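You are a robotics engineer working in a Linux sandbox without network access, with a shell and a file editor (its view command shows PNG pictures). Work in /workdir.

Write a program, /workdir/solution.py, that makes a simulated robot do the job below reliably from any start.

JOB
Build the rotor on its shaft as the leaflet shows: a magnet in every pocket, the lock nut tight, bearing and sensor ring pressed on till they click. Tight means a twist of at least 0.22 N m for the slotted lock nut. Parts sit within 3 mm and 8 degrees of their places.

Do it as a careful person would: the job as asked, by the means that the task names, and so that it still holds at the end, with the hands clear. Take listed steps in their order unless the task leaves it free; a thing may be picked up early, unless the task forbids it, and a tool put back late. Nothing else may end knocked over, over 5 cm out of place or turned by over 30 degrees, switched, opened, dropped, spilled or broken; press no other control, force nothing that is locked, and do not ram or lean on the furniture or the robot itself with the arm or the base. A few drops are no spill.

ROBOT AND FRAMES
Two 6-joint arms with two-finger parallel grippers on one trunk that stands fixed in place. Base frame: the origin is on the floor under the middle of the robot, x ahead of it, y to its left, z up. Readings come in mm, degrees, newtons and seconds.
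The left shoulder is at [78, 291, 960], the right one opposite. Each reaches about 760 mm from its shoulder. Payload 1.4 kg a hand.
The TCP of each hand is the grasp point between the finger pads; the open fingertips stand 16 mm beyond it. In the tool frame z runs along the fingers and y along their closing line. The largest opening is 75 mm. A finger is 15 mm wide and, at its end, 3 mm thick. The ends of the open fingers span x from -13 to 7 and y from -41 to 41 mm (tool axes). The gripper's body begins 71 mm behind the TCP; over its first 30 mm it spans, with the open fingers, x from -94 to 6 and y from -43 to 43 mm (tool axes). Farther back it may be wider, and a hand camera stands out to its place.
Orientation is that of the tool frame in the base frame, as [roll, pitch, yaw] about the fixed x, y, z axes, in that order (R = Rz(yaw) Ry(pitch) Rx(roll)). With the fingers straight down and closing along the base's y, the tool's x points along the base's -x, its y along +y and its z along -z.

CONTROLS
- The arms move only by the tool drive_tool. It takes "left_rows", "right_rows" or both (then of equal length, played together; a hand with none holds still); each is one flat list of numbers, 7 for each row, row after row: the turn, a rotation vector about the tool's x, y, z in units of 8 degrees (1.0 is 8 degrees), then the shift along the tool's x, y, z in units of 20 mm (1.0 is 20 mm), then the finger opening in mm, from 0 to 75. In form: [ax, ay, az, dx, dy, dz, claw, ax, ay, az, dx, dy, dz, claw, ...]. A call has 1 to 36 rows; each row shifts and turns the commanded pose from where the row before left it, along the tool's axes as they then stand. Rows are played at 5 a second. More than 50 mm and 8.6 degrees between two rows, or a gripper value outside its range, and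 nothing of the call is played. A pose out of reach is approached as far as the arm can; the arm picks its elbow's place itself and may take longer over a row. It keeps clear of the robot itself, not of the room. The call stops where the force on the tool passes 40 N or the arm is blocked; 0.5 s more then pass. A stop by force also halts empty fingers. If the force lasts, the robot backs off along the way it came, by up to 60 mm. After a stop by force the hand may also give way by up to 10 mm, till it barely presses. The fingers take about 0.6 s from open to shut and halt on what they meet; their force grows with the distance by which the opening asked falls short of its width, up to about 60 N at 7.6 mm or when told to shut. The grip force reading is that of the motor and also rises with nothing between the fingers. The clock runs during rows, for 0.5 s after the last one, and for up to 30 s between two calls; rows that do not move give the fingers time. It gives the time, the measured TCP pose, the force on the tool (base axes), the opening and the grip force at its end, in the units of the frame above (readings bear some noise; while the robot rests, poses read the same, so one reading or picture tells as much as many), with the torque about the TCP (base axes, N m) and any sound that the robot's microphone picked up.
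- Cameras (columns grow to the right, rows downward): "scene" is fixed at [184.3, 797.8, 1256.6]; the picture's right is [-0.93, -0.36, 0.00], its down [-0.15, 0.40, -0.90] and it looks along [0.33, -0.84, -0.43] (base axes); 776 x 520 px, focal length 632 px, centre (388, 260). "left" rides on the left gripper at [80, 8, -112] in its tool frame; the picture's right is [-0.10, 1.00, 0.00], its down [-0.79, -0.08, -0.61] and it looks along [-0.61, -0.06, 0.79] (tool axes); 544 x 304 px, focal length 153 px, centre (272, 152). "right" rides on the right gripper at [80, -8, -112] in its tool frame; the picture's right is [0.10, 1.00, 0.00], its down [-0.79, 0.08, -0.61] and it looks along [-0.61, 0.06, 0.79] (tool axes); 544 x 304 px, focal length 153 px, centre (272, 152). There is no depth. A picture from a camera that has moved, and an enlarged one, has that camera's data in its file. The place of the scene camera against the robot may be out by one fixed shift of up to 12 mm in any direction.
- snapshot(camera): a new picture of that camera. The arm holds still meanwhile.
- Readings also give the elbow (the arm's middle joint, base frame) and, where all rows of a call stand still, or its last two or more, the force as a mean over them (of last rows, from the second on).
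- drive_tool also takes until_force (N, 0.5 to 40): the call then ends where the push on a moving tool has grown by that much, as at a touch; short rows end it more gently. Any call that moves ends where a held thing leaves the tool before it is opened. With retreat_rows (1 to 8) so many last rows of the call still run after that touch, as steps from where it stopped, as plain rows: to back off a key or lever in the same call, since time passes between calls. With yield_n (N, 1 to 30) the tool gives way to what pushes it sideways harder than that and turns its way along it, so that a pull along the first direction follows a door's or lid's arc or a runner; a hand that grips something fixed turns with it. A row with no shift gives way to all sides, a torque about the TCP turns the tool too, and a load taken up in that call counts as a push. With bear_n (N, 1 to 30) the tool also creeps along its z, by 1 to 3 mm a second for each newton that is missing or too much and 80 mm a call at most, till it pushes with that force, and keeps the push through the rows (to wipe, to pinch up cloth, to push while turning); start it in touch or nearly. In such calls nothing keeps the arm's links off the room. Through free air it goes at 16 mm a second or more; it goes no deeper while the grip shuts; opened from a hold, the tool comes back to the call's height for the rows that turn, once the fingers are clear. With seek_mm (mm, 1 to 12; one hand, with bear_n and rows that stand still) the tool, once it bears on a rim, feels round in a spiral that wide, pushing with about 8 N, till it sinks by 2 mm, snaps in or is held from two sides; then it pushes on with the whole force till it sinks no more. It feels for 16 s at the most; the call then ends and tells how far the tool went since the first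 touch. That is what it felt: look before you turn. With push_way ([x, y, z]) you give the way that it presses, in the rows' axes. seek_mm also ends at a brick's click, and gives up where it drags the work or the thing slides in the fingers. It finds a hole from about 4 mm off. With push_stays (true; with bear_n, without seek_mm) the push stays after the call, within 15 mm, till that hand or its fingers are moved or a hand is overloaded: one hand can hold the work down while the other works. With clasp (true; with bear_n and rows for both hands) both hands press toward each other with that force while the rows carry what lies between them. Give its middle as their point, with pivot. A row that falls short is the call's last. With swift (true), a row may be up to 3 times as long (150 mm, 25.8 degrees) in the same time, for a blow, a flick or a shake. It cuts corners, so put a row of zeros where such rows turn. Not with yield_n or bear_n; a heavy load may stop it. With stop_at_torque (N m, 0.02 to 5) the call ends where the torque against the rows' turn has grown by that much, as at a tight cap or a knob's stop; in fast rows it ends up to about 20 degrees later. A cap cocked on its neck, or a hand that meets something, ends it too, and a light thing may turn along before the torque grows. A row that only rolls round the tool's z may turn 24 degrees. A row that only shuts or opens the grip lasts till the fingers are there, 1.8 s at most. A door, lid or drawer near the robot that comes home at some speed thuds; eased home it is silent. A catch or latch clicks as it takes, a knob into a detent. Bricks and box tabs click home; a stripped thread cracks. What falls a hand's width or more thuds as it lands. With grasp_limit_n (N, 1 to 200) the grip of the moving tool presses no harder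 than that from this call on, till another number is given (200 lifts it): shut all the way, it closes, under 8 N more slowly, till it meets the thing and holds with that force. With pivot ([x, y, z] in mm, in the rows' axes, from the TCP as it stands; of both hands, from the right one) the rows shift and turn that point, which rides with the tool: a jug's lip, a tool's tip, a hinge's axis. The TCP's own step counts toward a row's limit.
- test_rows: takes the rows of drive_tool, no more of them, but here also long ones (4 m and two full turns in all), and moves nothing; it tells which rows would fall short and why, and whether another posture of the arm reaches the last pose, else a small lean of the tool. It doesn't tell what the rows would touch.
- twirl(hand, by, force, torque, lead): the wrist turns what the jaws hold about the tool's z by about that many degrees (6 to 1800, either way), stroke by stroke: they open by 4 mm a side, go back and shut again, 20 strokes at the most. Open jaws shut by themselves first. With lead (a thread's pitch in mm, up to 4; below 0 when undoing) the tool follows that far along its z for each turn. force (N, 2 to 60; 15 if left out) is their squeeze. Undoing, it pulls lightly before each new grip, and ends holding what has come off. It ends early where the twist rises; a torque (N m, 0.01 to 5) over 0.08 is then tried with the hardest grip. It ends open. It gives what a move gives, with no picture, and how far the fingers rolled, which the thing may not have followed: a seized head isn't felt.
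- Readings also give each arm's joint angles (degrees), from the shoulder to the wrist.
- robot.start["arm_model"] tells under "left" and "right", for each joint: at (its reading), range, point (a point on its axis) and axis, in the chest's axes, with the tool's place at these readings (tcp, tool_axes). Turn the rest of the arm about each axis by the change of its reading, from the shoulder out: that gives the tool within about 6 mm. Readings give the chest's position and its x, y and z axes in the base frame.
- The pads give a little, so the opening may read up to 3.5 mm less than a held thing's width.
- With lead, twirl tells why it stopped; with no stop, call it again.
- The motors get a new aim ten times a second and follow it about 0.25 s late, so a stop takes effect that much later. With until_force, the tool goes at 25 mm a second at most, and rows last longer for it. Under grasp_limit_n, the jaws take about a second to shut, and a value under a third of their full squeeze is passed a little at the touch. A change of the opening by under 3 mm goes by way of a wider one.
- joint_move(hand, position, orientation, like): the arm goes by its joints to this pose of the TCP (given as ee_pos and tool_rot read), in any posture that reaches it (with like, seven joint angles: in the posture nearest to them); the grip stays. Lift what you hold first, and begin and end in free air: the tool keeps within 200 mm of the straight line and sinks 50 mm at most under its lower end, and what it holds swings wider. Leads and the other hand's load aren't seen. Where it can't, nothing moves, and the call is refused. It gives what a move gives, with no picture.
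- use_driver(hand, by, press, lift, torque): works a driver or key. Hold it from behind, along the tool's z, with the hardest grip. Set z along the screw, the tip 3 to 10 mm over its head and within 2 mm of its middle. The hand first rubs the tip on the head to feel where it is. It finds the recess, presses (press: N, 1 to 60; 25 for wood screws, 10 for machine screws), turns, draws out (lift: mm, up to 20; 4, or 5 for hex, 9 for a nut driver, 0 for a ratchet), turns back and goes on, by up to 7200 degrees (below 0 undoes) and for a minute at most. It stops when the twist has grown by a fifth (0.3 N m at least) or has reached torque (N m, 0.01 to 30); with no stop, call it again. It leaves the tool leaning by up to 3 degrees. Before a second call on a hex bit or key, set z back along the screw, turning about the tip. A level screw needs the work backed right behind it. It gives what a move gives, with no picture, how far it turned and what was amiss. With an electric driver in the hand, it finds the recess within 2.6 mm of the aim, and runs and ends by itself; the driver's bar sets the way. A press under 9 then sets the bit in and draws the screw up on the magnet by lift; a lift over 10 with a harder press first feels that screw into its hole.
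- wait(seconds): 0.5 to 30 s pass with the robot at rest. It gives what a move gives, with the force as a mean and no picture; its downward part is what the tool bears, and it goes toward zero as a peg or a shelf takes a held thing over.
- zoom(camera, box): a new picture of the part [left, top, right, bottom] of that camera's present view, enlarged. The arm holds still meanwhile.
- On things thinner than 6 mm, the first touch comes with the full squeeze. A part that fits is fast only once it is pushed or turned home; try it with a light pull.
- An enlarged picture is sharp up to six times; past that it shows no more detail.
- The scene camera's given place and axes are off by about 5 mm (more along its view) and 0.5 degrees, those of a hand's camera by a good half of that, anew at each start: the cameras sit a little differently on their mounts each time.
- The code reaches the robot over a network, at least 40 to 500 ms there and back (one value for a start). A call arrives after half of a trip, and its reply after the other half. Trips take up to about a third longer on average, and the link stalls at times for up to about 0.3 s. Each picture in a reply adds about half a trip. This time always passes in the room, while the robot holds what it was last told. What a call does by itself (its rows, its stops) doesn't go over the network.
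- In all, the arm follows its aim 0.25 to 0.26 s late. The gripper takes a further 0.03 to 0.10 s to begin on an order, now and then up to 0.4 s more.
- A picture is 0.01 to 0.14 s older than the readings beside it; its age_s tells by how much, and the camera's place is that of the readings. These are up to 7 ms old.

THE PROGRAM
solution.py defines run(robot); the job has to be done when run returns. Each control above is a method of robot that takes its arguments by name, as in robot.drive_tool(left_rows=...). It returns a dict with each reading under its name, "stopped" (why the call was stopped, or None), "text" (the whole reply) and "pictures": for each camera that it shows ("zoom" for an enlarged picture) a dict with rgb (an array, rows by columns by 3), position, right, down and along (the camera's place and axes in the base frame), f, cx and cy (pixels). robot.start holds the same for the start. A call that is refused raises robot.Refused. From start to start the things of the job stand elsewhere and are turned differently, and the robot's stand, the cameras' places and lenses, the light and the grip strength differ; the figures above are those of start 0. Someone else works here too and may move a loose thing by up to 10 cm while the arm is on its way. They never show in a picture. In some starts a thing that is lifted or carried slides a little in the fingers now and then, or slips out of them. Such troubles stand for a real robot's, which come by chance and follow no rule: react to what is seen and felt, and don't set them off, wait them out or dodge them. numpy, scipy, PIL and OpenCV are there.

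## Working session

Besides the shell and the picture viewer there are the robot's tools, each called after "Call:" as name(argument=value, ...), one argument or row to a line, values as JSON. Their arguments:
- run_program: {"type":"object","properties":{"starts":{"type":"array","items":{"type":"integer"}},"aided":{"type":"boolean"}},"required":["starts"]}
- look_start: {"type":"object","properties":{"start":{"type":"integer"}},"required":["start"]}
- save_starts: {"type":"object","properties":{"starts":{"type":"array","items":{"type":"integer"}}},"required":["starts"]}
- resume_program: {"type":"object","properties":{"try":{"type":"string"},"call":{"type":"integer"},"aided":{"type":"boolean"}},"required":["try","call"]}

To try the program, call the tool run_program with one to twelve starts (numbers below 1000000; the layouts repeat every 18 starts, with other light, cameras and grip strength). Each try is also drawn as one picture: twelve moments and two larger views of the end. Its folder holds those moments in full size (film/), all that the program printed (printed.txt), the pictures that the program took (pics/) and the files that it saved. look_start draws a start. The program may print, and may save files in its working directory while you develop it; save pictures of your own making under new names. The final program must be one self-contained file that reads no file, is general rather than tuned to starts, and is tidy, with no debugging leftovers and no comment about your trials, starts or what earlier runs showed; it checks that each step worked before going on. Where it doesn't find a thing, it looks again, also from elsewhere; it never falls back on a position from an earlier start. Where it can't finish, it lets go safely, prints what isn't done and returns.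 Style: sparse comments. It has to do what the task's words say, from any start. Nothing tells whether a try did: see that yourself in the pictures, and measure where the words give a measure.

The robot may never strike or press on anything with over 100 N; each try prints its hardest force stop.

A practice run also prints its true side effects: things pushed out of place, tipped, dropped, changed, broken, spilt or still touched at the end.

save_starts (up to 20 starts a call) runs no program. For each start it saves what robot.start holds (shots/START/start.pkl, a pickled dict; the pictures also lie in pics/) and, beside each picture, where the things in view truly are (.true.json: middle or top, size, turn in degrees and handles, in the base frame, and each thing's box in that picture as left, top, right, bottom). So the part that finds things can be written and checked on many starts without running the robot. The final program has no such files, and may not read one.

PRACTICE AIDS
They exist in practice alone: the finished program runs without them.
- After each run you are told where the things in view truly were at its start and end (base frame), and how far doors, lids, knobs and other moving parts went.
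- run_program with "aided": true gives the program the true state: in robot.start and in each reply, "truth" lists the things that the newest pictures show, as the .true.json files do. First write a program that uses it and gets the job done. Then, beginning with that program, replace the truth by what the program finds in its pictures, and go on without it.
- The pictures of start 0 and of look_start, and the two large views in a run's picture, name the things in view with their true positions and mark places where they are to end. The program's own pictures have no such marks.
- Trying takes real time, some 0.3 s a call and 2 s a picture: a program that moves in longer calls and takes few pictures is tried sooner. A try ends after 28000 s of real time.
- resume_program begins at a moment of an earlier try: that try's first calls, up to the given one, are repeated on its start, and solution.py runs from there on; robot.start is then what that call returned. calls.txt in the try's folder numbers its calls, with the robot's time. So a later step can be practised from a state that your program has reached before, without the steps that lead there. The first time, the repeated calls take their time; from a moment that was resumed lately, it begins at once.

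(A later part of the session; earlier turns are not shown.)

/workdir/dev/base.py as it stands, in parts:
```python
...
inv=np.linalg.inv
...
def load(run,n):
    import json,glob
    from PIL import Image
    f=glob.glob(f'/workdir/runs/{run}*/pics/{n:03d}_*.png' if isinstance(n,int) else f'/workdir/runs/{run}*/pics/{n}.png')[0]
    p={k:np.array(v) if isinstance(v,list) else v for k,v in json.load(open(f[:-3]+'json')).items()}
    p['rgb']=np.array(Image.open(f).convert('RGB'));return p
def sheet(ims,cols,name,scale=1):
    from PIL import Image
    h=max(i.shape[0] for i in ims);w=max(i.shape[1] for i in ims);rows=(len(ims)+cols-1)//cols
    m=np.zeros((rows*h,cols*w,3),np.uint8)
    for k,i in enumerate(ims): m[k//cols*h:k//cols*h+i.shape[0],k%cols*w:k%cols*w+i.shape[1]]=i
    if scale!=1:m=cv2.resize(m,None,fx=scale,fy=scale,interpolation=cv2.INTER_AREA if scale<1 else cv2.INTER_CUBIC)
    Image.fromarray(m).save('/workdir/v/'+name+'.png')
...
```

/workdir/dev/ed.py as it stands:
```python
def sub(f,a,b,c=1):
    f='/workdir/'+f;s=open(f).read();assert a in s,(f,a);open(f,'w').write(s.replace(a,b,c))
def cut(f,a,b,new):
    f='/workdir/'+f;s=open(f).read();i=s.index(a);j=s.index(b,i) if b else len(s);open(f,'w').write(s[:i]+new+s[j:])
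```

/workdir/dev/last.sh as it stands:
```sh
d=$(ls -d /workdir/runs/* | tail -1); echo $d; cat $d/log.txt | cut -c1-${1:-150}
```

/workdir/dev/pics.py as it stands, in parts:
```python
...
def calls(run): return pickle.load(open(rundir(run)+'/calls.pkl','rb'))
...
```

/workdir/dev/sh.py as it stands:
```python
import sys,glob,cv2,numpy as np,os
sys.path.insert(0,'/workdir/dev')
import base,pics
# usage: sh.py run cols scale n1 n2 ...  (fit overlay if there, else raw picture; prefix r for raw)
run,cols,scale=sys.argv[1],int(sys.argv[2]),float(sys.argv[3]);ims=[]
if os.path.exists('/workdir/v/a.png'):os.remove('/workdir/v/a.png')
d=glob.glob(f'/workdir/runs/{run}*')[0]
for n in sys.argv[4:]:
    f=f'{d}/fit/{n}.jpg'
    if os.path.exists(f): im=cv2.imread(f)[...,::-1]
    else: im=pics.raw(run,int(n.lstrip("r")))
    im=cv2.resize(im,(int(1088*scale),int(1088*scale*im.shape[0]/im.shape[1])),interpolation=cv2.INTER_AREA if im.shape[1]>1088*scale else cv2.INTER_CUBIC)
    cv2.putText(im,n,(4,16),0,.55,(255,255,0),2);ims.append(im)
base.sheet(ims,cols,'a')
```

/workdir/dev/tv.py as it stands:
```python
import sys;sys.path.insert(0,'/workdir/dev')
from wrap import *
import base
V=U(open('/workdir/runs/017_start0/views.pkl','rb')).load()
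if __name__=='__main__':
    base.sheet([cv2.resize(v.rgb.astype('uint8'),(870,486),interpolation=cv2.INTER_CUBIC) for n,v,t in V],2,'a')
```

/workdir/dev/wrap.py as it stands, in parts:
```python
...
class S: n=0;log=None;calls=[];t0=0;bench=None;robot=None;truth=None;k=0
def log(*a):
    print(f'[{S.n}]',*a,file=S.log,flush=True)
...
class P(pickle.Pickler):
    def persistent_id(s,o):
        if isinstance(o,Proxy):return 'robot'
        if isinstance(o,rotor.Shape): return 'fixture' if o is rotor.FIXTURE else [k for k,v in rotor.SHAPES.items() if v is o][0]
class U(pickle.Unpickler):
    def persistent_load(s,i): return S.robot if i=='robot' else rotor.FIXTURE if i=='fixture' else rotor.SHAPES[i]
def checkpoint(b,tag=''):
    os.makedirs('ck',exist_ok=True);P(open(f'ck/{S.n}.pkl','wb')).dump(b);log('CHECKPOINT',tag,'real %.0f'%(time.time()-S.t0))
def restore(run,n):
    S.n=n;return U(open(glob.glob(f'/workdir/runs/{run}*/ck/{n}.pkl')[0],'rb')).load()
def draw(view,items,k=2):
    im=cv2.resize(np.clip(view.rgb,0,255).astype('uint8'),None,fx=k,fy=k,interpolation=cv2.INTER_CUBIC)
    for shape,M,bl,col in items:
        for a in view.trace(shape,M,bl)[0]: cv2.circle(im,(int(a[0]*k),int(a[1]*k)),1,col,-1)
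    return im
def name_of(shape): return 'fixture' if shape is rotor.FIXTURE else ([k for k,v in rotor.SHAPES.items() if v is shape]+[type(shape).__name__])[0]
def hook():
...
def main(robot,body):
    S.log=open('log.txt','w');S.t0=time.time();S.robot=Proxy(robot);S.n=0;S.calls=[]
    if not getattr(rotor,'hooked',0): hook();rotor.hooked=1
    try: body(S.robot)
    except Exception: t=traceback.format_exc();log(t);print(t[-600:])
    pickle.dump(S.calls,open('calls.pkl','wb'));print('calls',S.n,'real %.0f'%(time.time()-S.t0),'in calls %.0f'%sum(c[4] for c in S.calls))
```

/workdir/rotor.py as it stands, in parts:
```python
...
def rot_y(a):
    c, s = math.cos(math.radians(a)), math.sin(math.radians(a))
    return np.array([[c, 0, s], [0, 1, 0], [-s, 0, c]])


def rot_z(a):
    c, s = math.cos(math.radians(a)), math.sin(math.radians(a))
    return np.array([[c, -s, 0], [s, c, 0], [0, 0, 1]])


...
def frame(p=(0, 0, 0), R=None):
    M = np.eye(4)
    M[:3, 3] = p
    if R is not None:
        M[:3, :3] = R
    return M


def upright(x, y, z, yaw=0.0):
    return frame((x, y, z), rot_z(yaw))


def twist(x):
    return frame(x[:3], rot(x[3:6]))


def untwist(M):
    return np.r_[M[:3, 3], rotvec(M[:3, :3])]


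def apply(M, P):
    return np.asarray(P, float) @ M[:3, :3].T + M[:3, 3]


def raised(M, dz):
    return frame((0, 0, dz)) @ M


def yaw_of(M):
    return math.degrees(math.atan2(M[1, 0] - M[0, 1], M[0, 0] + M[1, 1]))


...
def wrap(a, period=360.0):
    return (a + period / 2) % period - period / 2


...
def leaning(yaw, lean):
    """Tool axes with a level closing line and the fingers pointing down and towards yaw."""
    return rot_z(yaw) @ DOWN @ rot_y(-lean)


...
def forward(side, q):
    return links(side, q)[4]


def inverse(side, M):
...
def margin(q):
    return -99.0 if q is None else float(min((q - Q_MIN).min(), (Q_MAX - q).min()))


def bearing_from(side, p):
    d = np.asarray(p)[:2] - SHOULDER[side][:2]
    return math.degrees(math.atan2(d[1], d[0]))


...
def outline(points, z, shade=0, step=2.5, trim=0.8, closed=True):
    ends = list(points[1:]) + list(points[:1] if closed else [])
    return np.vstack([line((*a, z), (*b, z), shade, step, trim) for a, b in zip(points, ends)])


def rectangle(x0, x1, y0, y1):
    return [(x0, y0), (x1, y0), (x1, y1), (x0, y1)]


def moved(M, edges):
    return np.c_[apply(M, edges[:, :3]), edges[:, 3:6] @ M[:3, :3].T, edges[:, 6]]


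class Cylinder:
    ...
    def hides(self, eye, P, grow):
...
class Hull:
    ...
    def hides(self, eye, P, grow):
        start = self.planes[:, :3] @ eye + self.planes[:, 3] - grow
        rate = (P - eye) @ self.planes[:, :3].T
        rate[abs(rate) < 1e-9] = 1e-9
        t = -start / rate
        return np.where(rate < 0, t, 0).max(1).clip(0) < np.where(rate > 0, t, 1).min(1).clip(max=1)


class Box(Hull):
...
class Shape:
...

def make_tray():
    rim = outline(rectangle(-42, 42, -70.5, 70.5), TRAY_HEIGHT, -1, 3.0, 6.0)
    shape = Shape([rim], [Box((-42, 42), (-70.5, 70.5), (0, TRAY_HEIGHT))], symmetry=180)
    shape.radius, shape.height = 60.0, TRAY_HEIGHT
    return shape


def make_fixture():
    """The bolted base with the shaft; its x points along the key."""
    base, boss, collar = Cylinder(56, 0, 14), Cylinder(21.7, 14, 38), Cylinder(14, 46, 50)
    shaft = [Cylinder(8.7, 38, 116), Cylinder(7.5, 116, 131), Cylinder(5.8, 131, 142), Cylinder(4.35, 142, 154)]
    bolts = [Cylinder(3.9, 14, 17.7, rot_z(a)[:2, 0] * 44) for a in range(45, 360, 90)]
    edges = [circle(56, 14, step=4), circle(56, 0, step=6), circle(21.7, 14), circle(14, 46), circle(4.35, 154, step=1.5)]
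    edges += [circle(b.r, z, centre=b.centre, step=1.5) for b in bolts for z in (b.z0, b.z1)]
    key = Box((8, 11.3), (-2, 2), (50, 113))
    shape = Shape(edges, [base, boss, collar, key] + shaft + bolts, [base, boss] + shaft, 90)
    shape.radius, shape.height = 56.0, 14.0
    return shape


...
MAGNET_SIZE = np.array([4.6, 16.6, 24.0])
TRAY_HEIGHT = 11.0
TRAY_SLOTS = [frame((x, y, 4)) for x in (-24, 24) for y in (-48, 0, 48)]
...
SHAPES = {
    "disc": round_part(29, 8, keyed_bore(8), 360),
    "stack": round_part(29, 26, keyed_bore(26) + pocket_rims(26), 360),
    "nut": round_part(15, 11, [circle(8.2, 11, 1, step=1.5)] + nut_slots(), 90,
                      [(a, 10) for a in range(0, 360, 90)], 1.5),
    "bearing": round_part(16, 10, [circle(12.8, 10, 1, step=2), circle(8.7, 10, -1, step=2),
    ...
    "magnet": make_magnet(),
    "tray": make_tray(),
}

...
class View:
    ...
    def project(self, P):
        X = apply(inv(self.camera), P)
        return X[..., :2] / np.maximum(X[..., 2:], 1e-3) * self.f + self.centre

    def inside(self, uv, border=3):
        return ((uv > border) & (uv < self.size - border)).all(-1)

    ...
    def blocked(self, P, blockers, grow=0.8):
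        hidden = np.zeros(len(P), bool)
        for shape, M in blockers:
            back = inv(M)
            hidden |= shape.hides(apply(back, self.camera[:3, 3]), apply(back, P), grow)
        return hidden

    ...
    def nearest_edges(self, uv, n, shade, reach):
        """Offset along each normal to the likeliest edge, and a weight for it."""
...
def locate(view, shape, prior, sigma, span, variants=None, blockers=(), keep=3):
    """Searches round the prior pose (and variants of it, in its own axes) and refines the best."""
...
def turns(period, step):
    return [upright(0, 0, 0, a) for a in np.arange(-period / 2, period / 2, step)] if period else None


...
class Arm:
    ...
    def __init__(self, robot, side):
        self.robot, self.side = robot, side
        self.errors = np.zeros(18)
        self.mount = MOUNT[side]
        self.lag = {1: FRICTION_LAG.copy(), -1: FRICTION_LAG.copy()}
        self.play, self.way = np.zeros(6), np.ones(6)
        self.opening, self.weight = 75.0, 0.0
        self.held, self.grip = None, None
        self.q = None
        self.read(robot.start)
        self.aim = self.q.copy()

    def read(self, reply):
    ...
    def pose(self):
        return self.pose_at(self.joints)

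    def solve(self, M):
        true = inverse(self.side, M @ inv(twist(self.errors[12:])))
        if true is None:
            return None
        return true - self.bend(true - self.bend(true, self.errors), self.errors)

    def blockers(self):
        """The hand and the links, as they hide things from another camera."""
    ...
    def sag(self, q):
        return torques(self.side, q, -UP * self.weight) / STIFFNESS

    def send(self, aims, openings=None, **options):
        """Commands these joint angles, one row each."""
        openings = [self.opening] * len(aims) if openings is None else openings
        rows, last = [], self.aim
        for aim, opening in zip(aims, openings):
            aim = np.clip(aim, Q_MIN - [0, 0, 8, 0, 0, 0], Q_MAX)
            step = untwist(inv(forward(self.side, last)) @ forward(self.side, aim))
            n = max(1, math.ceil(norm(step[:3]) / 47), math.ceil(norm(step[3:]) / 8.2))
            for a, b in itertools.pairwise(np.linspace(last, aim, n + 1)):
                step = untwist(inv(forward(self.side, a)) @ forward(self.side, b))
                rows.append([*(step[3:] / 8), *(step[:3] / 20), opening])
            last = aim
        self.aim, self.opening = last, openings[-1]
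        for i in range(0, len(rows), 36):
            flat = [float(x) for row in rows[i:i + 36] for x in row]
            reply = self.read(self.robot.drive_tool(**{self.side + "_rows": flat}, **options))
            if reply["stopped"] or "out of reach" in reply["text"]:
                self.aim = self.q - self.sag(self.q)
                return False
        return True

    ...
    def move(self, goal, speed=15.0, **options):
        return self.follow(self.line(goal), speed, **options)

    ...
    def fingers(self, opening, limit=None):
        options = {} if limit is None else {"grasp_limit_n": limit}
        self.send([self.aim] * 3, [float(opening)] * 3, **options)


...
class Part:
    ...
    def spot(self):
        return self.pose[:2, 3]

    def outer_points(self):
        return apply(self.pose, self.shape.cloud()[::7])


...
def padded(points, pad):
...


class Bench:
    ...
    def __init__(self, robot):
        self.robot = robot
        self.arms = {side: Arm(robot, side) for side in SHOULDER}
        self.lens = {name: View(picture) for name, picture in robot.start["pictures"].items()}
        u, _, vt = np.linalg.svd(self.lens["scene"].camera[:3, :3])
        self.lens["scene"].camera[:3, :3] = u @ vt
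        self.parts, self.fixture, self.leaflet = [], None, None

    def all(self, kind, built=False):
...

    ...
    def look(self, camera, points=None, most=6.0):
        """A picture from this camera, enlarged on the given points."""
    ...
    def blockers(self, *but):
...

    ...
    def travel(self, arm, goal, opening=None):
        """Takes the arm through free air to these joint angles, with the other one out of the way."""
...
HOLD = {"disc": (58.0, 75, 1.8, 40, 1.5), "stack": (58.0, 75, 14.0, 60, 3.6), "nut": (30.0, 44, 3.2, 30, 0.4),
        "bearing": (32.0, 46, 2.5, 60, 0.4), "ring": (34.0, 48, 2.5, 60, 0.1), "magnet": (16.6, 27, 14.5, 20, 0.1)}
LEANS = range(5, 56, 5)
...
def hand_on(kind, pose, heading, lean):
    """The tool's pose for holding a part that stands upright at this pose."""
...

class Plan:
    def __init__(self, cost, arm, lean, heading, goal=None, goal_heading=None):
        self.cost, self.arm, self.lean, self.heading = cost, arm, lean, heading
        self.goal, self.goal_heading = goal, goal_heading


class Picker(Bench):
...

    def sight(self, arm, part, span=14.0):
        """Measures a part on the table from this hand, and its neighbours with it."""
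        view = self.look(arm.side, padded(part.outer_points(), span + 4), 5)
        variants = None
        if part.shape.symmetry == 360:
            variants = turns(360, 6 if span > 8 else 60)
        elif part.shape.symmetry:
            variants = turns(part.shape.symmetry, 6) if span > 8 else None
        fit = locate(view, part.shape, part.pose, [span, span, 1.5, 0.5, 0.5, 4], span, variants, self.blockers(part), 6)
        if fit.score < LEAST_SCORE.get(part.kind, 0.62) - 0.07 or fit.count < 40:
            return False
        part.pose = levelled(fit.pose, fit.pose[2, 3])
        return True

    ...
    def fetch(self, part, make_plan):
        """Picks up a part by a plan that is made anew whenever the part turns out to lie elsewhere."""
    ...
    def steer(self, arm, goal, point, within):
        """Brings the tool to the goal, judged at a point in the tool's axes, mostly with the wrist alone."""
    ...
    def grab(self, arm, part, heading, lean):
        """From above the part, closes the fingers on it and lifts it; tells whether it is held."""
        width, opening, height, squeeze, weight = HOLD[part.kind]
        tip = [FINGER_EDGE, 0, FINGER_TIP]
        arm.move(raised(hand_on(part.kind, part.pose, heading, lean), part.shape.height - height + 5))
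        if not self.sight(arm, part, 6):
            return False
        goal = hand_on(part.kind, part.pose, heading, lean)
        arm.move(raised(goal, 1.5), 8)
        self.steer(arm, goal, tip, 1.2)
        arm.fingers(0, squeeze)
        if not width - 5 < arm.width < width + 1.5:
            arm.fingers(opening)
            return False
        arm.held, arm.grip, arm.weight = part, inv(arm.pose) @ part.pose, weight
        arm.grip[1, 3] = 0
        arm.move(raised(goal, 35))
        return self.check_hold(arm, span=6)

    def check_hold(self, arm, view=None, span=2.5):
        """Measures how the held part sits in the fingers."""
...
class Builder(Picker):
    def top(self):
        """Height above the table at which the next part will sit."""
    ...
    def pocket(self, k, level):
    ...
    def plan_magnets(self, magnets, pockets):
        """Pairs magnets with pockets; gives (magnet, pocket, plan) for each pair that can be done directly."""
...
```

View /workdir/runs/017_start0/film.png

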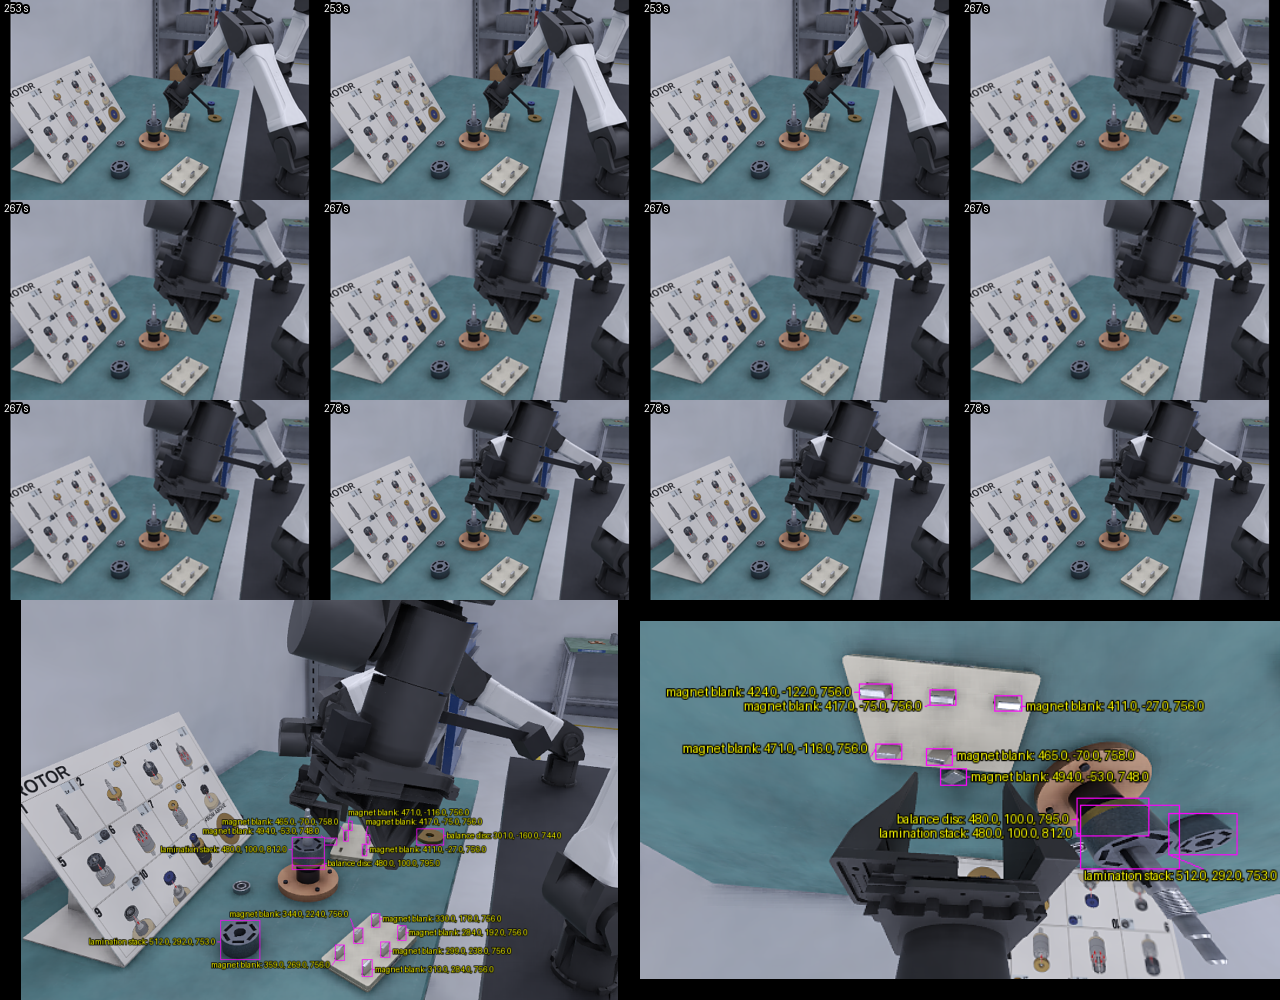

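```bash
cd /workdir
cat > dev/tv2.py <<'EOF'
import sys;sys.path.insert(0,'/workdir/dev')
from tv import *
from rotor import *
def mk(p):
    a,b,sx,sy,mx,my,mz,ox=p
    E=[outline(rectangle(-a,a,-b,b),11,-1,3.0,6.0)]
    sol=[]
    for i,s in enumerate(TRAY_SLOTS):
        if i==4: sol.append(Box((21,27),(-16,12),(11,31)));continue
        E.append(moved(s@frame((ox,0,0)),outline(rectangle(-sx,sx,-sy,sy),7,1,1.2,.6)))
        if i!=5:
            E.append(moved(s@frame((ox,0,0)),outline(rectangle(-mx,mx,-my,my),mz,0,1.2,1)))
            sol.append(Box(s[0,3]+np.array([-2.0,2.0]),s[1,3]+np.array([-8,8]),(4,27.2)))
    return Shape(E,sol)
p0=np.array([42,70.5,3.2,9.2,2.2,8.2,23.8,0])
views=[V[i] for i in(0,1,3,4,5,6,7)]
poses=[locate(v,mk(p0),t,[20,20,10,3,3,3],18).pose for n,v,t in views]
p=p0.copy()
for reach in(4,3,2,2,2):
    sh=mk(p);obs=[]
    for (n,v,t),M in zip(views,poses):
        E=sh.fixed;eye=apply(inv(M),v.camera[:3,3]);ok=~sh.hides(eye,E[:,:3],-.1);P_=apply(M,E[:,:3]);uv=v.project(P_);ok&=v.inside(uv)&~v.blocked(P_,v.blockers)
        d=v.project(apply(M,E[:,:3]+.05*E[:,3:6]))-uv;d/=norm(d,axis=1)[:,None];nn=np.c_[-d[:,1],d[:,0]]
        off,w=v.nearest_edges(uv[ok],nn[ok],E[ok,6],reach);obs.append((ok,uv[ok]+nn[ok]*off[:,None],nn[ok],w))
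    base_=sh.fixed[:,:3];D=[(mk(p+1e-4*e).fixed[:,:3]-base_)/1e-4 for e in np.eye(8)]
    def res(x):
        Q=base_+np.tensordot(x[:8],D,1)
        return np.concatenate([((v.project(apply(M@twist(x[8+6*i:14+6*i]),Q[ok]))-u)*nn).sum(1)*np.sqrt(w) for i,((n,v,t),M,(ok,u,nn,w)) in enumerate(zip(views,poses,obs))])
    r=least_squares(res,np.zeros(8+6*len(views)),loss='cauchy',f_scale=.3);p=p+r.x[:8];poses=[M@twist(r.x[8+6*i:14+6*i]) for i,M in enumerate(poses)]
    print(p,np.median(abs(r.fun)))
for M in poses:print(untwist(M))
base.sheet([cv2.resize(draw(v,[(mk(p),M,(),(255,0,0))]),(870,486)) for (n,v,t),M in list(zip(views,poses))[::2]],2,'a')
EOF
python3 dev/tv2.py
```

```text
[41.99 70.11  3.05  9.11  1.95  8.17 22.88 -0.11] 0.19444415254281777
[42.01 70.09  3.05  9.11  2.    8.23 22.97 -0.12] 0.1626995692888982
[42.01 70.07  3.05  9.11  2.01  8.23 22.99 -0.12] 0.16268797168672286
[42.01 70.08  3.05  9.11  2.01  8.24 23.   -0.12] 0.1621238291170853
[42.   70.07  3.05  9.11  2.01  8.24 22.99 -0.12] 0.16148271797843045
[440.14 -70.52 741.89  -0.18   0.39   8.47]
[434.71 -65.53 741.51   0.56   0.43   7.27]
[437.04 -69.67 739.84  -0.34   0.16   8.21]
[437.35 -68.94 740.45  -0.45   0.1    8.09]
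[437.62 -69.21 740.89  -0.35   0.08   8.35]
[437.47 -68.29 740.77  -0.39   0.18   8.27]
[437.71 -68.21 740.5   -0.48   0.37   8.22]
```

View /workdir/v/a.png

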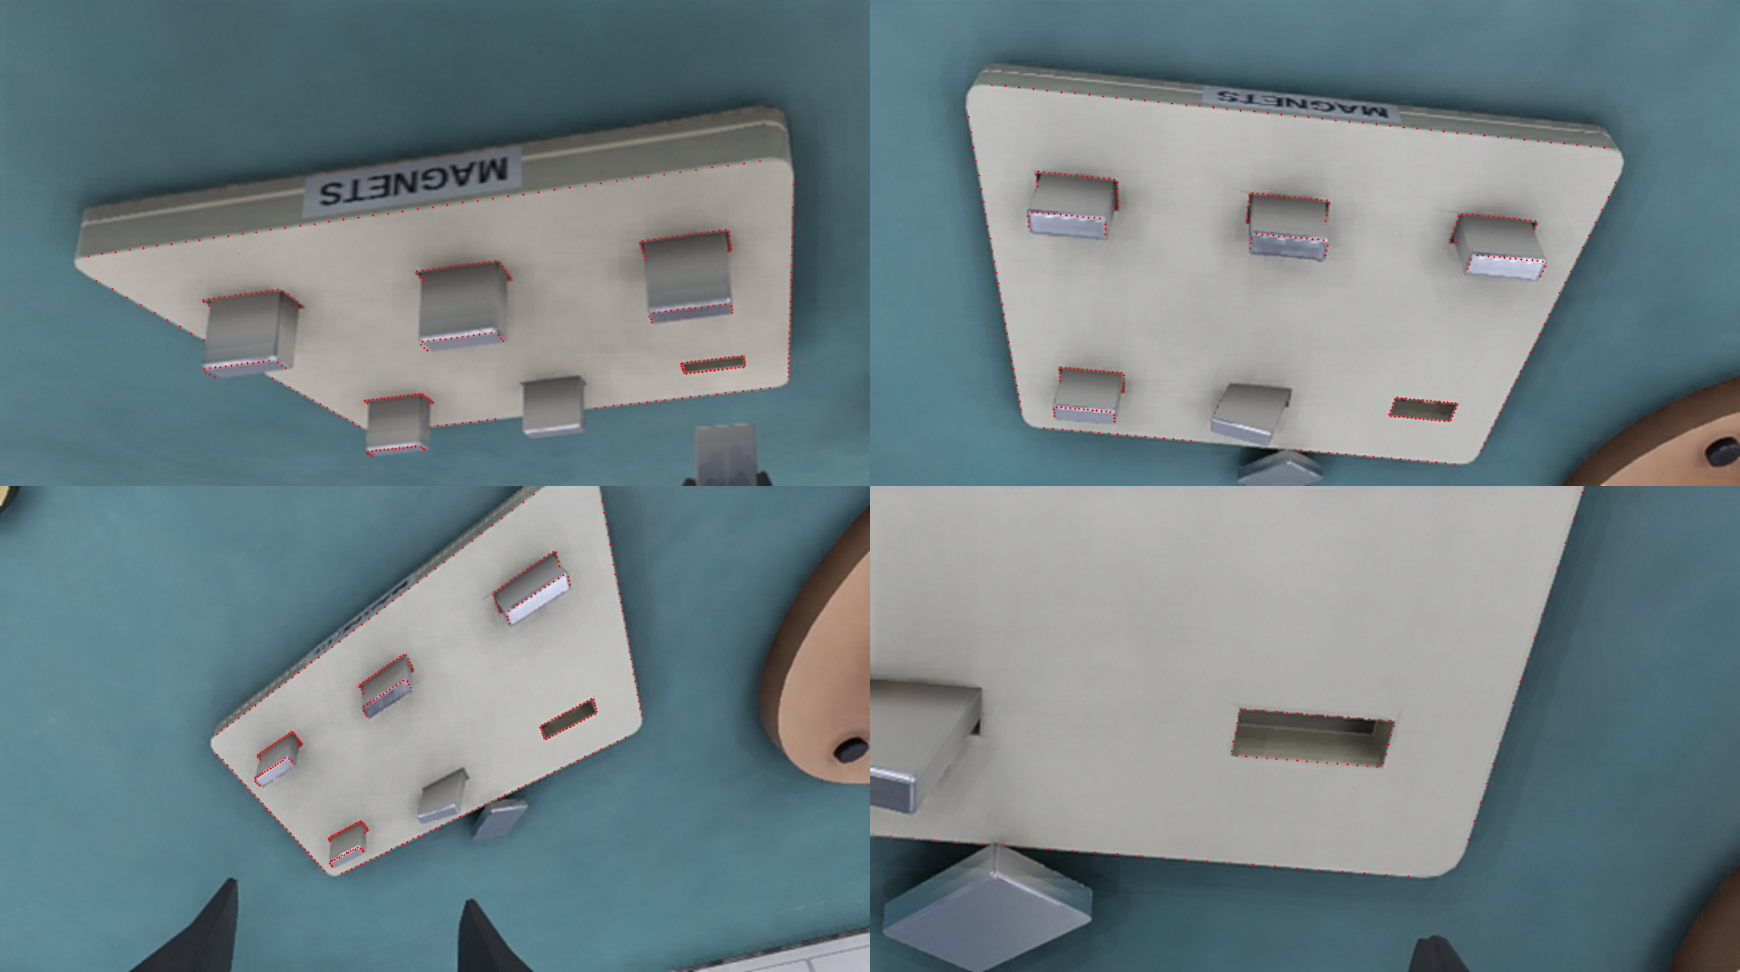

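```bash
cd /workdir && python3 - <<'EOF'
import sys;sys.path.insert(0,'dev')
from ed import *
cut('src/b_shapes.py','def make_tray():','def make_fixture','''def make_tray(slots):
    rim = outline(rectangle(-42, 42, -70.05, 70.05), TRAY_HEIGHT, -1, 3.0, 6.0)
    edges = [moved(M, outline(rectangle(-3.05, 3.05, -9.1, 9.1), TRAY_HEIGHT - M[2, 3], 1, 2.0)) for M in slots]
    shape = Shape([rim] + edges, [Box((-42, 42), (-70, 70), (0, TRAY_HEIGHT))], symmetry=180)
    shape.radius, shape.height = 60.0, TRAY_HEIGHT
    return shape


''')
sub('src/b_shapes.py','TRAY_HEIGHT = 11.0','TRAY_HEIGHT = 11.8')
sub('src/b_shapes.py','"tray": make_tray(),\n}','"tray": make_tray([]),\n}\nSLOTTED_TRAY = make_tray(TRAY_SLOTS)')
sub('src/e_arm.py','''                self.aim = self.q - self.sag(self.q)
                return False''','''                self.other.read(reply)
                for arm in (self, self.other):
                    arm.aim = arm.q - arm.sag(arm.q)
                return False''')
sub('src/e_arm.py','self.q = None\n','self.q, self.other = None, None\n')
sub('src/f_job.py','''        self.lens = {''','''        self.arms["left"].other, self.arms["right"].other = self.arms["right"], self.arms["left"]
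        self.lens = {''')
sub('src/g_pick.py','"magnet": (16.6, 27, 14.5, 20, 0.1)','"magnet": (16.6, 27, 14.5, 60, 0.1)')
sub('src/g_pick.py','''    def sight(self, arm, part, span=14.0):
        """Measures a part on the table from this hand, and its neighbours with it."""
''','''    def sight_tray(self, arm, tray, span):
        view = self.look(arm.side, padded(tray.outer_points(), span))
        sigma = [span, span, 3, 0.7, 0.7, span / 2]
        fit = locate(view, SLOTTED_TRAY, tray.pose, sigma, span, turns(12, 4) if span > 8 else None, self.blockers(tray))
        if fit.score < 0.6 or fit.count < 50:
            return False
        self.move_tray(tray, fit.pose)
        return True

    def move_tray(self, tray, pose):
        tray.pose = pose
        for magnet in self.parts:
            if magnet.tray is tray:
                magnet.pose = pose @ magnet.slot

    def sight(self, arm, part, span=14.0):
        """Measures a part on the table from this hand, and its neighbours with it."""
        if part.tray:
            return self.sight_tray(arm, part.tray, span)
''')
cut('src/g_pick.py','        arm.move(raised(hand_on(part.kind, part.pose, heading, lean), part.shape','        arm.fingers(0, squeeze)','''        arm.move(raised(hand_on(part.kind, part.pose, heading, lean), part.shape.height - height + 5))
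        if not part.tray and not self.sight(arm, part, 6):
            return False
        goal = hand_on(part.kind, part.pose, heading, lean)
        arm.move(raised(goal, 1.5), 8)
        self.steer(arm, goal, tip, 1.2)
''')
sub('src/g_pick.py','''        arm.held, arm.grip, arm.weight = part, inv(arm.pose) @ part.pose, weight
        arm.grip[1, 3] = 0
        arm.move(raised(goal, 35))
        return self.check_hold(arm, span=6)
''','''        if part.tray:
            self.sight(arm, part, 5)
        arm.held, arm.grip, arm.weight = part, inv(arm.pose) @ part.pose, weight
        if part.kind == "magnet":
            part.tray, arm.grip = None, squared(arm.grip)
        arm.grip[1, 3] = 0
        arm.move(raised(goal, 35))
        return part.kind == "magnet" or self.check_hold(arm, span=6)
''')
sub('src/g_pick.py','class Plan:','''def squared(grip):
    """The grip with the magnet's width along the closing line, and its x pointing away from the camera."""
    up = grip[:3, 2] * [1, 0, 1] / norm(grip[[0, 2], 2])
    return frame(grip[:3, 3], np.array([np.cross([0, 1, 0], up), [0, 1, 0], up]).T)


class Plan:''')
sub('dev/wrap.py',"if isinstance(o,rotor.Shape): return 'fixture' if o is rotor.FIXTURE else [k for k,v in rotor.SHAPES.items() if v is o][0]","if isinstance(o,rotor.Shape) and name_of(o)!='Shape': return name_of(o)")
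sub('dev/wrap.py',"else rotor.SHAPES[i]","else rotor.SHAPES[i] if i in rotor.SHAPES else getattr(rotor,i)")
sub('dev/wrap.py',"([k for k,v in rotor.SHAPES.items() if v is shape]+","([k for k,v in rotor.SHAPES.items() if v is shape]+[k for k,v in vars(rotor).items() if v is shape]+")
sub('dev/wrap.py',"    S.n=n;return U(open(glob.glob(f'/workdir/runs/{run}*/ck/{n}.pkl')[0],'rb')).load()","""    S.n=n;b=U(open(glob.glob(f'/workdir/runs/{run}*/ck/{n}.pkl')[0],'rb')).load()
    l,r=b.arms['left'],b.arms['right'];l.other,r.other=r,l
    return b""")
EOF
sh dev/build.sh; cat > solution.py <<'EOF'
import sys;sys.path.insert(0,'/workdir/dev')
from wrap import *
from rotor import *
import rotor as R
def body(robot):
    b=restore('014',157);arm=b.arms['right']
    P=b.plan_magnets(b.all('magnet'),[(k,b.top()+z) for z in(0,26) for k in range(6)])
    m,p,plan=[x for x in P if x[1]==(4,b.top())][0]
    b.fetch(m,lambda part:plan);arm=plan.arm;log(plan.lean,arm.width,untwist(arm.grip))
    stack=b.all('stack',True)[-1];rel=inv(stack.pose)@b.pocket(*p)
    if abs(wrap(yaw_of(b.pocket(*p))-plan.goal_heading))>90: rel=rel@upright(0,0,0,180)
    def entry(x,y,h,d): return frame((2.3+x,y,h),rot_y(d))@frame((-2.3,0,0))
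    b.travel(arm,arm.solve(stack.pose@rel@entry(-2.3,0,9,8)@inv(arm.grip)))
    m.pose=arm.pose@arm.grip
    pts=padded(np.vstack([m.outer_points(),stack.outer_points()]),3)
    for cam,pad in(('scene',10),('left',0)):
        v=b.look(cam,padded(pts,pad))
        S_=R.locate(v,stack.shape,stack.pose,[5,5,5,.5,.5,2],10,None,b.blockers(stack)).pose
        f=R.locate(v,m.shape,m.pose,[2,2,2,.3,.3,.3],3,None,b.blockers(m,stack))
        log(cam,'at',untwist(inv(S_@rel)@m.pose),untwist(inv(S_@rel)@f.pose))
    b.rel=rel;checkpoint(b)
def run(robot): main(robot,body)
EOF
```

```text
(no output)
```

Call:
resume_program(
  try="014_start0",
  call=157,
)

```text
start 0: the program ran to its end; ended at 257 s after 13 calls; force stops 0; side effects: none; picture: runs/018_start0/film.png
truly, at the start (base frame, mm): balance disc middle [587.0, 90.0, 744.0], turned -92.0 degrees; lamination stack middle [512.0, 292.0, 753.0], turned 83.0 degrees; magnet blank middle [313.0, 284.0, 756.0], turned -18.0 degrees; magnet blank middle [299.0, 238.0, 756.0], turned -18.0 degrees; magnet blank middle [284.0, 192.0, 756.0], turned -18.0 degrees; magnet blank middle [359.0, 269.0, 756.0], turned -18.0 degrees; magnet blank middle [344.0, 224.0, 756.0], turned -18.0 degrees; magnet blank middle [330.0, 178.0, 756.0], turned -18.0 degrees; lamination stack middle [427.0, -228.0, 753.0], turned -92.0 degrees; magnet blank middle [412.0, -28.0, 756.0], turned 7.0 degrees; magnet blank middle [418.0, -75.0, 756.0], turned 7.0 degrees; magnet blank middle [424.0, -123.0, 756.0], turned 7.0 degrees; magnet blank middle [460.0, -22.0, 756.0], turned 7.0 degrees; magnet blank middle [465.0, -69.0, 756.0], turned 7.0 degrees; magnet blank middle [471.0, -117.0, 756.0], turned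 7.0 degrees; balance disc middle [301.0, -160.0, 744.0], turned 87.0 degrees
truly, at the end (base frame, mm): balance disc middle [480.0, 100.0, 795.0], turned -86.0 degrees; lamination stack middle [512.0, 292.0, 753.0], turned 83.0 degrees; magnet blank middle [313.0, 284.0, 756.0], turned -18.0 degrees; magnet blank middle [299.0, 238.0, 756.0], turned -18.0 degrees; magnet blank middle [284.0, 192.0, 756.0], turned -18.0 degrees; magnet blank middle [359.0, 269.0, 756.0], turned -18.0 degrees; magnet blank middle [344.0, 224.0, 756.0], turned -18.0 degrees; magnet blank middle [330.0, 178.0, 756.0], turned -18.0 degrees; lamination stack middle [480.0, 100.0, 812.0], turned -90.0 degrees; magnet blank middle [411.0, -27.0, 756.0], turned 7.0 degrees; magnet blank middle [418.0, -74.0, 756.0], turned 7.0 degrees; magnet blank middle [424.0, -122.0, 756.0], turned 7.0 degrees; magnet blank middle [459.0, -20.0, 756.0], turned 7.0 degrees; magnet blank middle [465.0, -68.0, 756.0], turned 7.0 degrees; magnet blank middle [471.0, -116.0, 756.0], turned 7.0 degrees; balance disc middle [301.0, -160.0, 744.0], turned 87.0 degrees
calls 170 real 26 in calls 25
```

```bash
cd /workdir && sh dev/last.sh 170; python3 dev/sh.py 018 2 0.7 $(ls runs/018*/fit/*.jpg | sed 's/.*\///;s/.jpg//')
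```

```text
/workdir/runs/018_start0
[158]   mv r dq [-79.1 -62.1  35.   47.8   2.8   5. ] err [ 0.22 -0.52 -0.11  0.07 -0.21 -0.03] mm [-0.43  0.68  2.45]
[159]   mv l dq [-81.2  54.9 -12.6 -52.4  29.6  37.9] err [ 0.06 -0.03 -0.07 -0.27 -0.23 -0.11] mm [ 1.01 -1.08  0.76]
[160]   fit SLOTTED_TRAY 0.92 140 [ 1.58 -2.29  1.55  0.18  0.48 -0.01]
[161]   mv l dq [-0.1  4.2  1.2 -5.   0.2  0.1] err [-0.07 -0.4   1.    0.1   0.17  0.26] mm [-3.73  3.52 -1.58]
[162]   mv l dq [ 0.1  2.  -0.5 -2.2 -0.2 -0.3] err [ 0.03 -0.02 -0.4   1.03  0.01  0.05] mm [-0.81  1.21  0.78]
[163]   mv l dq [ 0.   0.4  0.  -0.7 -0.1 -0. ] err [ 0.   -0.14 -0.11  0.36  0.01 -0.02] mm [-0.16  0.22  1.24]
[164]   mv l dq [ 0.   0.2  0.  -0.2 -0.   0. ] err [ 0.04 -0.03  0.19 -0.21 -0.07 -0.2 ] mm [-0.13  0.47 -0.46]
[166]   fit SLOTTED_TRAY 0.93 115 [ 0.96 -0.62  0.22 -0.19 -0.22  0.29]
[167] TEXT drive_tool stopped in row 7 (left hand): the held thing left the tool; the commanded pose is now the measured one | left joints allow a turn about the tool's z
[167]   mv l dq [-0.1 -4.2 -1.2  5.2  0.2  0.3] err [ 0.1   0.68  0.4  -0.39 -0.17  0.02] mm [-1.55  2.12 -7.33]
[167] 40 0.0 [  14.38    0.     27.79   -0.   -140.03   -0.  ]
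[168]   mv l dq [ 15.6 -19.9  16.    1.5 -15.3 -19.4] err [-0.05  0.48 -0.33  0.22 -0.    0.21] mm [ 0.08 -0.65 -2.03]
[169]   fit stack 0.88 190 [ 0.15  0.04  0.68  0.03  0.51 -1.32]
[169]   fit magnet 0.21 104 [-0.59  1.9  -2.45  0.31  0.13 -0.13]
[169] scene at [-2.39 -0.71  6.62 -0.54  8.35  1.41] [-3.37  1.15  4.27 -0.23  8.48  1.25]
[170]   fit stack 0.85 205 [-0.31  1.15  1.99 -0.39  0.08 -0.16]
[170]   fit magnet 0.65 104 [-5.19  1.4   2.35  0.74 -0.08  0.29]
[170] left at [-3.75 -0.93  5.12 -0.02  7.92  0.28] [-8.57  0.44  8.16  0.74  7.85  0.52]
[170] CHECKPOINT  real 26
```

View /workdir/v/a.png

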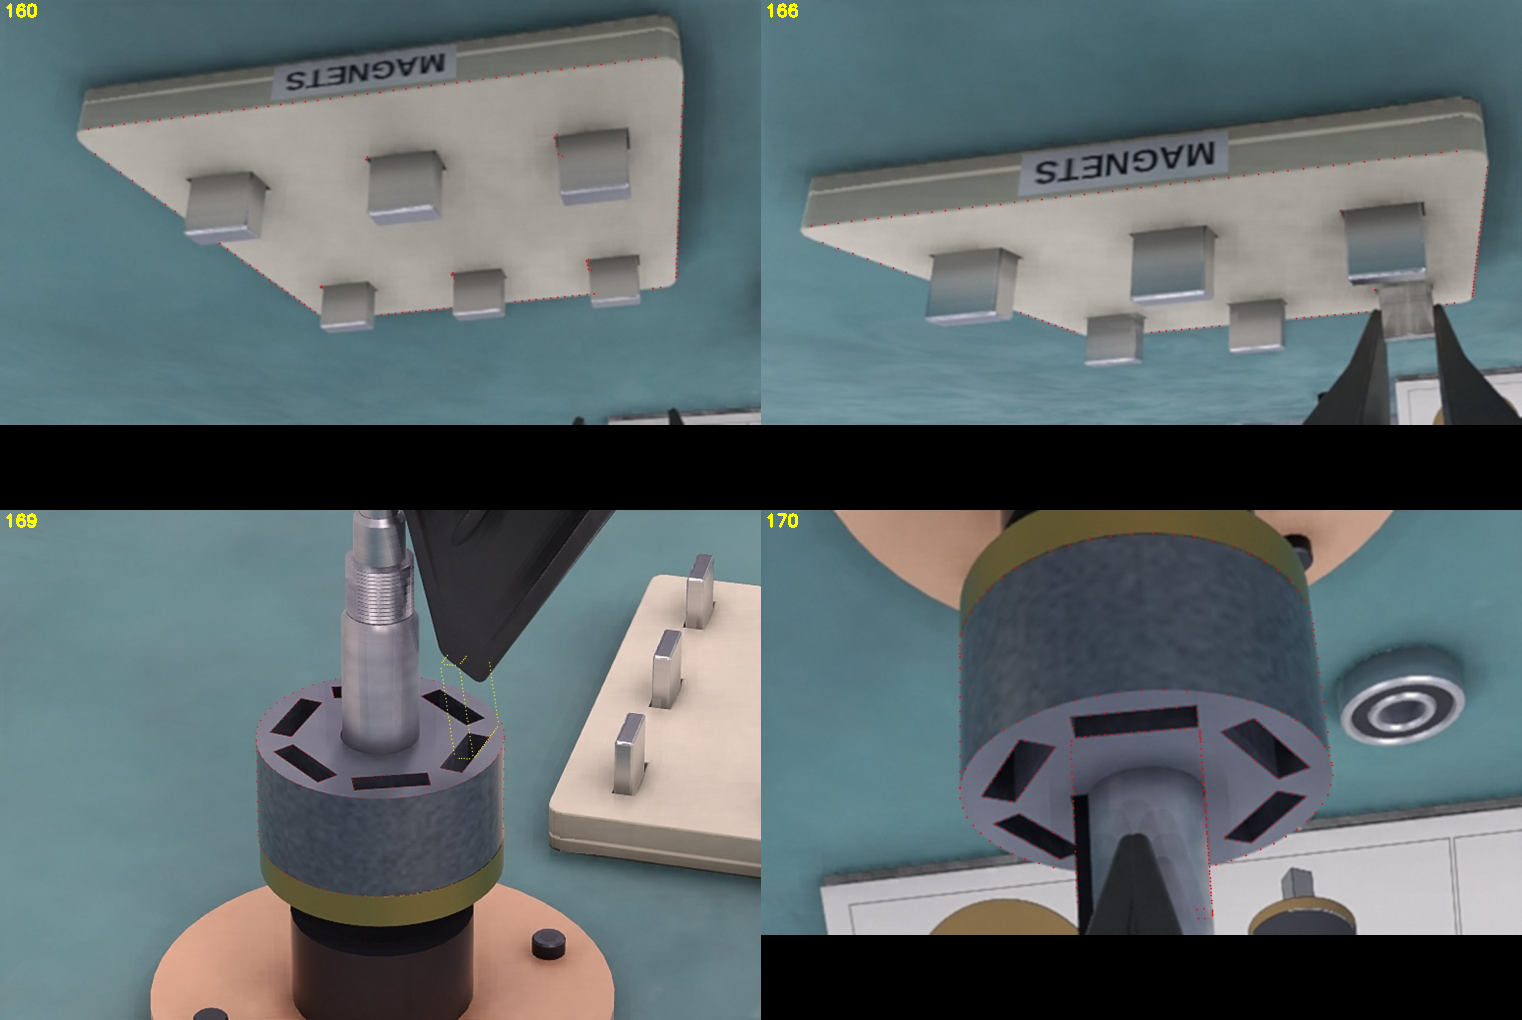

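```bash
cd /workdir && python3 - <<'EOF'
import pickle
C=pickle.load(open('/workdir/runs/018_start0/calls.pkl','rb'))
for n,name,k,e,t in C[5:11]:
    if 'time_s' in e: print(n,name,{a:(len(b)//7 if 'rows' in a else b) for a,b in k.items()},e['time_s'],e['left_ee_pos'],e['left_gripper_width'],e['left_gripper_force'],e['stopped'])
print([l for l in C[9][3]['text'].split('\n') if not l.startswith(('right','chest'))])
EOF
cat > solution.py <<'EOF'
import sys;sys.path.insert(0,'/workdir/dev')
from wrap import *
from rotor import *
import rotor as R
def body(robot):
    b=restore('014',157);arm=b.arms['left']
    ms=[m for m in b.all('magnet') if m.spot[1]>100];tip=[6.5,0,16]
    for m,(lean,dx,dz,sq) in zip(ms,[(40,0,0,60),(40,0,0,60),(40,-2,0,60),(25,0,0,60),(25,-2,0,60),(40,0,0,20)]):
        h=yaw_of(m.pose);G=lambda:frame(rot_z(h)@[dx,0,dz])@hand_on('magnet',m.pose,h,lean)
        b.travel(arm,arm.solve(raised(G(),25)),27);b.sight(arm,m)
        arm.move(raised(G(),1.5),8);b.steer(arm,G(),tip,1.0)
        arm.fingers(0,sq);b.sight(arm,m,5);g=inv(arm.pose)@m.pose
        log('corner in magnet frame',apply(inv(g),tip),arm.width)
        b.look('scene',padded(m.outer_points(),20))
        for k in range(3):
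            arm.move(raised(arm.pose,4),4);log(arm.width,arm.pose[2,3]-G()[2,3])
        b.look('scene',padded(m.outer_points(),20))
        arm.move(raised(G(),3),4);arm.fingers(27);arm.move(raised(G(),30))
def run(robot): main(robot,body)
EOF
```

```text
163 drive_tool {'left_rows': 4} 248.1 [450.2, -24.0, 777.3] 26.4 0.2 None
164 drive_tool {'left_rows': 4} 249.5 [450.5, -23.5, 775.6] 26.4 0.1 None
165 drive_tool {'left_rows': 3, 'grasp_limit_n': 60} 250.9 [451.0, -23.8, 775.8] 15.8 60.4 None
167 drive_tool {'left_rows': 7} 253.5 [447.7, -23.0, 804.0] 0.0 46.2 stopped in row 7 (left hand): the held thing left the tool; the commanded pose is now the measured one
168 drive_tool {'left_rows': 10} 256.1 [452.9, 98.6, 863.0] 0.0 46.4 None
['time_s: 253.5', 'left_ee_pos: [447.7, -23.0, 804.0]', 'left_tool_rot: [174.8, 39.0, 177.2]', 'left_contact_force: [-0.5, -0.1, 0.6]', 'left_mean force: [-0.16, 0.38, -1.77]', 'left_ft_torque: [0.0, -0.03, 0.04]', 'left_gripper_width: 0.0', 'left_gripper_force: 46.2', 'left_joint angles: [46.5, 44.8, 0.0, 87.5, 20.9, 119.9, 38.3]', 'left_elbow: [202.5, 152.0, 1148.5]', "left joints allow a turn about the tool's z of: [160.0, -80.0]", 'stopped in row 7 (left hand): the held thing left the tool; the commanded pose is now the measured one']
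```

Call:
resume_program(
  try="014_start0",
  call=157,
)

```text
start 0: the program ran to its end; ended at 241 s after 4 calls; force stops 0; side effects: none; picture: runs/019_start0/film.png
truly, at the start (base frame, mm): balance disc middle [587.0, 90.0, 744.0], turned -92.0 degrees; lamination stack middle [512.0, 292.0, 753.0], turned 83.0 degrees; magnet blank middle [313.0, 284.0, 756.0], turned -18.0 degrees; magnet blank middle [299.0, 238.0, 756.0], turned -18.0 degrees; magnet blank middle [284.0, 192.0, 756.0], turned -18.0 degrees; magnet blank middle [359.0, 269.0, 756.0], turned -18.0 degrees; magnet blank middle [344.0, 224.0, 756.0], turned -18.0 degrees; magnet blank middle [330.0, 178.0, 756.0], turned -18.0 degrees; lamination stack middle [427.0, -228.0, 753.0], turned -92.0 degrees; magnet blank middle [412.0, -28.0, 756.0], turned 7.0 degrees; magnet blank middle [418.0, -75.0, 756.0], turned 7.0 degrees; magnet blank middle [424.0, -123.0, 756.0], turned 7.0 degrees; magnet blank middle [460.0, -22.0, 756.0], turned 7.0 degrees; magnet blank middle [465.0, -69.0, 756.0], turned 7.0 degrees; magnet blank middle [471.0, -117.0, 756.0], turned 7.0 degrees; balance disc middle [301.0, -160.0, 744.0], turned 87.0 degrees
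truly, at the end (base frame, mm): balance disc middle [480.0, 100.0, 795.0], turned -86.0 degrees; lamination stack middle [512.0, 292.0, 753.0], turned 83.0 degrees; magnet blank middle [313.0, 284.0, 756.0], turned -18.0 degrees; magnet blank middle [299.0, 238.0, 756.0], turned -18.0 degrees; magnet blank middle [284.0, 192.0, 756.0], turned -18.0 degrees; magnet blank middle [359.0, 269.0, 756.0], turned -18.0 degrees; magnet blank middle [344.0, 224.0, 756.0], turned -18.0 degrees; magnet blank middle [330.0, 178.0, 756.0], turned -18.0 degrees; lamination stack middle [480.0, 100.0, 812.0], turned -90.0 degrees; magnet blank middle [412.0, -28.0, 756.0], turned 7.0 degrees; magnet blank middle [418.0, -75.0, 756.0], turned 7.0 degrees; magnet blank middle [424.0, -123.0, 756.0], turned 7.0 degrees; magnet blank middle [460.0, -22.0, 756.0], turned 7.0 degrees; magnet blank middle [465.0, -69.0, 756.0], turned 7.0 degrees; magnet blank middle [471.0, -117.0, 756.0], turned 7.0 degrees; balance disc middle [301.0, -160.0, 744.0], turned 87.0 degrees
Traceback (most recent call last):
  File "/workdir/dev/wrap.py", line 62, in main
    try: body(S.robot)
         ~~~~^^^^^^^^^
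  File "solution.py", line 10, in body
    b.travel(arm,arm.solve(raised(G(),25)),27);b.sight(arm,m)
    ~~~~~~~~^^^^^^^^^^^^^^^^^^^^^^^^^^^^^^^^^^
  File "/workdir/rotor.py", line 1110, in travel
    self.follow_route(arm, goal)
    ~~~~~~~~~~~~~~~~~^^^^^^^^^^^
  File "/workdir/rotor.py", line 1144, in follow_route
    raise Trouble(f"the {arm.side} arm was stopped on its way")
rotor.Trouble: the left arm was stopped on its way

calls 161 real 8 in calls 8
```

```bash
cd /workdir && sh dev/last.sh 140 | grep -v " mv "
```

```text
/workdir/runs/019_start0
[159] TEXT drive_tool None | left hand out of reach, approached as far as the arm can: row 12 (row 12: the arm would meet the robot's body; 
[161] Traceback (most recent call last):
  File "/workdir/dev/wrap.py", line 62, in main
    try: body(S.robot)
         ~~~~^^^^^^^^^
  File "solution.py", line 10, in body
    b.travel(arm,arm.solve(raised(G(),25)),27);b.sight(arm,m)
    ~~~~~~~~^^^^^^^^^^^^^^^^^^^^^^^^^^^^^^^^^^
  File "/workdir/rotor.py", line 1110, in travel
    self.follow_route(arm, goal)
    ~~~~~~~~~~~~~~~~~^^^^^^^^^^^
  File "/workdir/rotor.py", line 1144, in follow_route
    raise Trouble(f"the {arm.side} arm was stopped on its way")
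rotor.Trouble: the left arm was stopped on its way
```

```bash
cd /workdir && sh dev/last.sh 600 | head -3; cat > solution.py <<'EOF'
import sys;sys.path.insert(0,'/workdir/dev')
from wrap import *
from rotor import *
import rotor as R
def body(robot):
    b=restore('014',157);rng=np.random.default_rng(0);out=[]
    R_=robot._r
    for k in range(260):
        arm=b.arms['left' if k%2 else 'right'];s=1 if k%2 else -1
        while True:
            p=(rng.uniform(230,400),s*rng.uniform(-150,480),rng.uniform(755,860));M=frame(p,leaning(bearing_from(arm.side,p)+rng.uniform(-70,70),rng.uniform(5,50)))
            q=inverse(arm.side,M)
            if margin(q)>3 and apply(M,(87,0,-122))[0]<230: break
        d=untwist(inv(forward(arm.side,arm.aim))@M)
        r=R_.test_rows(**{arm.side+'_rows':[*map(float,d[3:]/8),*map(float,d[:3]/20),27.]})
        out.append((arm.side,q,r['text']))
        if k<6: log(r['text'][:400])
    pickle.dump(out,open('probe.pkl','wb'))
def run(robot): main(robot,body)
EOF
```

```text
/workdir/runs/019_start0
[158]   mv r dq [-79.1 -62.1  35.   47.8   2.8   5. ] err [ 0.07 -0.71 -0.04 -0.1  -0.06  0.12] mm [-0.44  0.3   2.95]
[159] TEXT drive_tool None | left hand out of reach, approached as far as the arm can: row 12 (row 12: the arm would meet the robot's body; short by 11.0 mm and 2.0 degrees) / left joints allow a turn about the tool's z of: [130.0, 0.0]
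```

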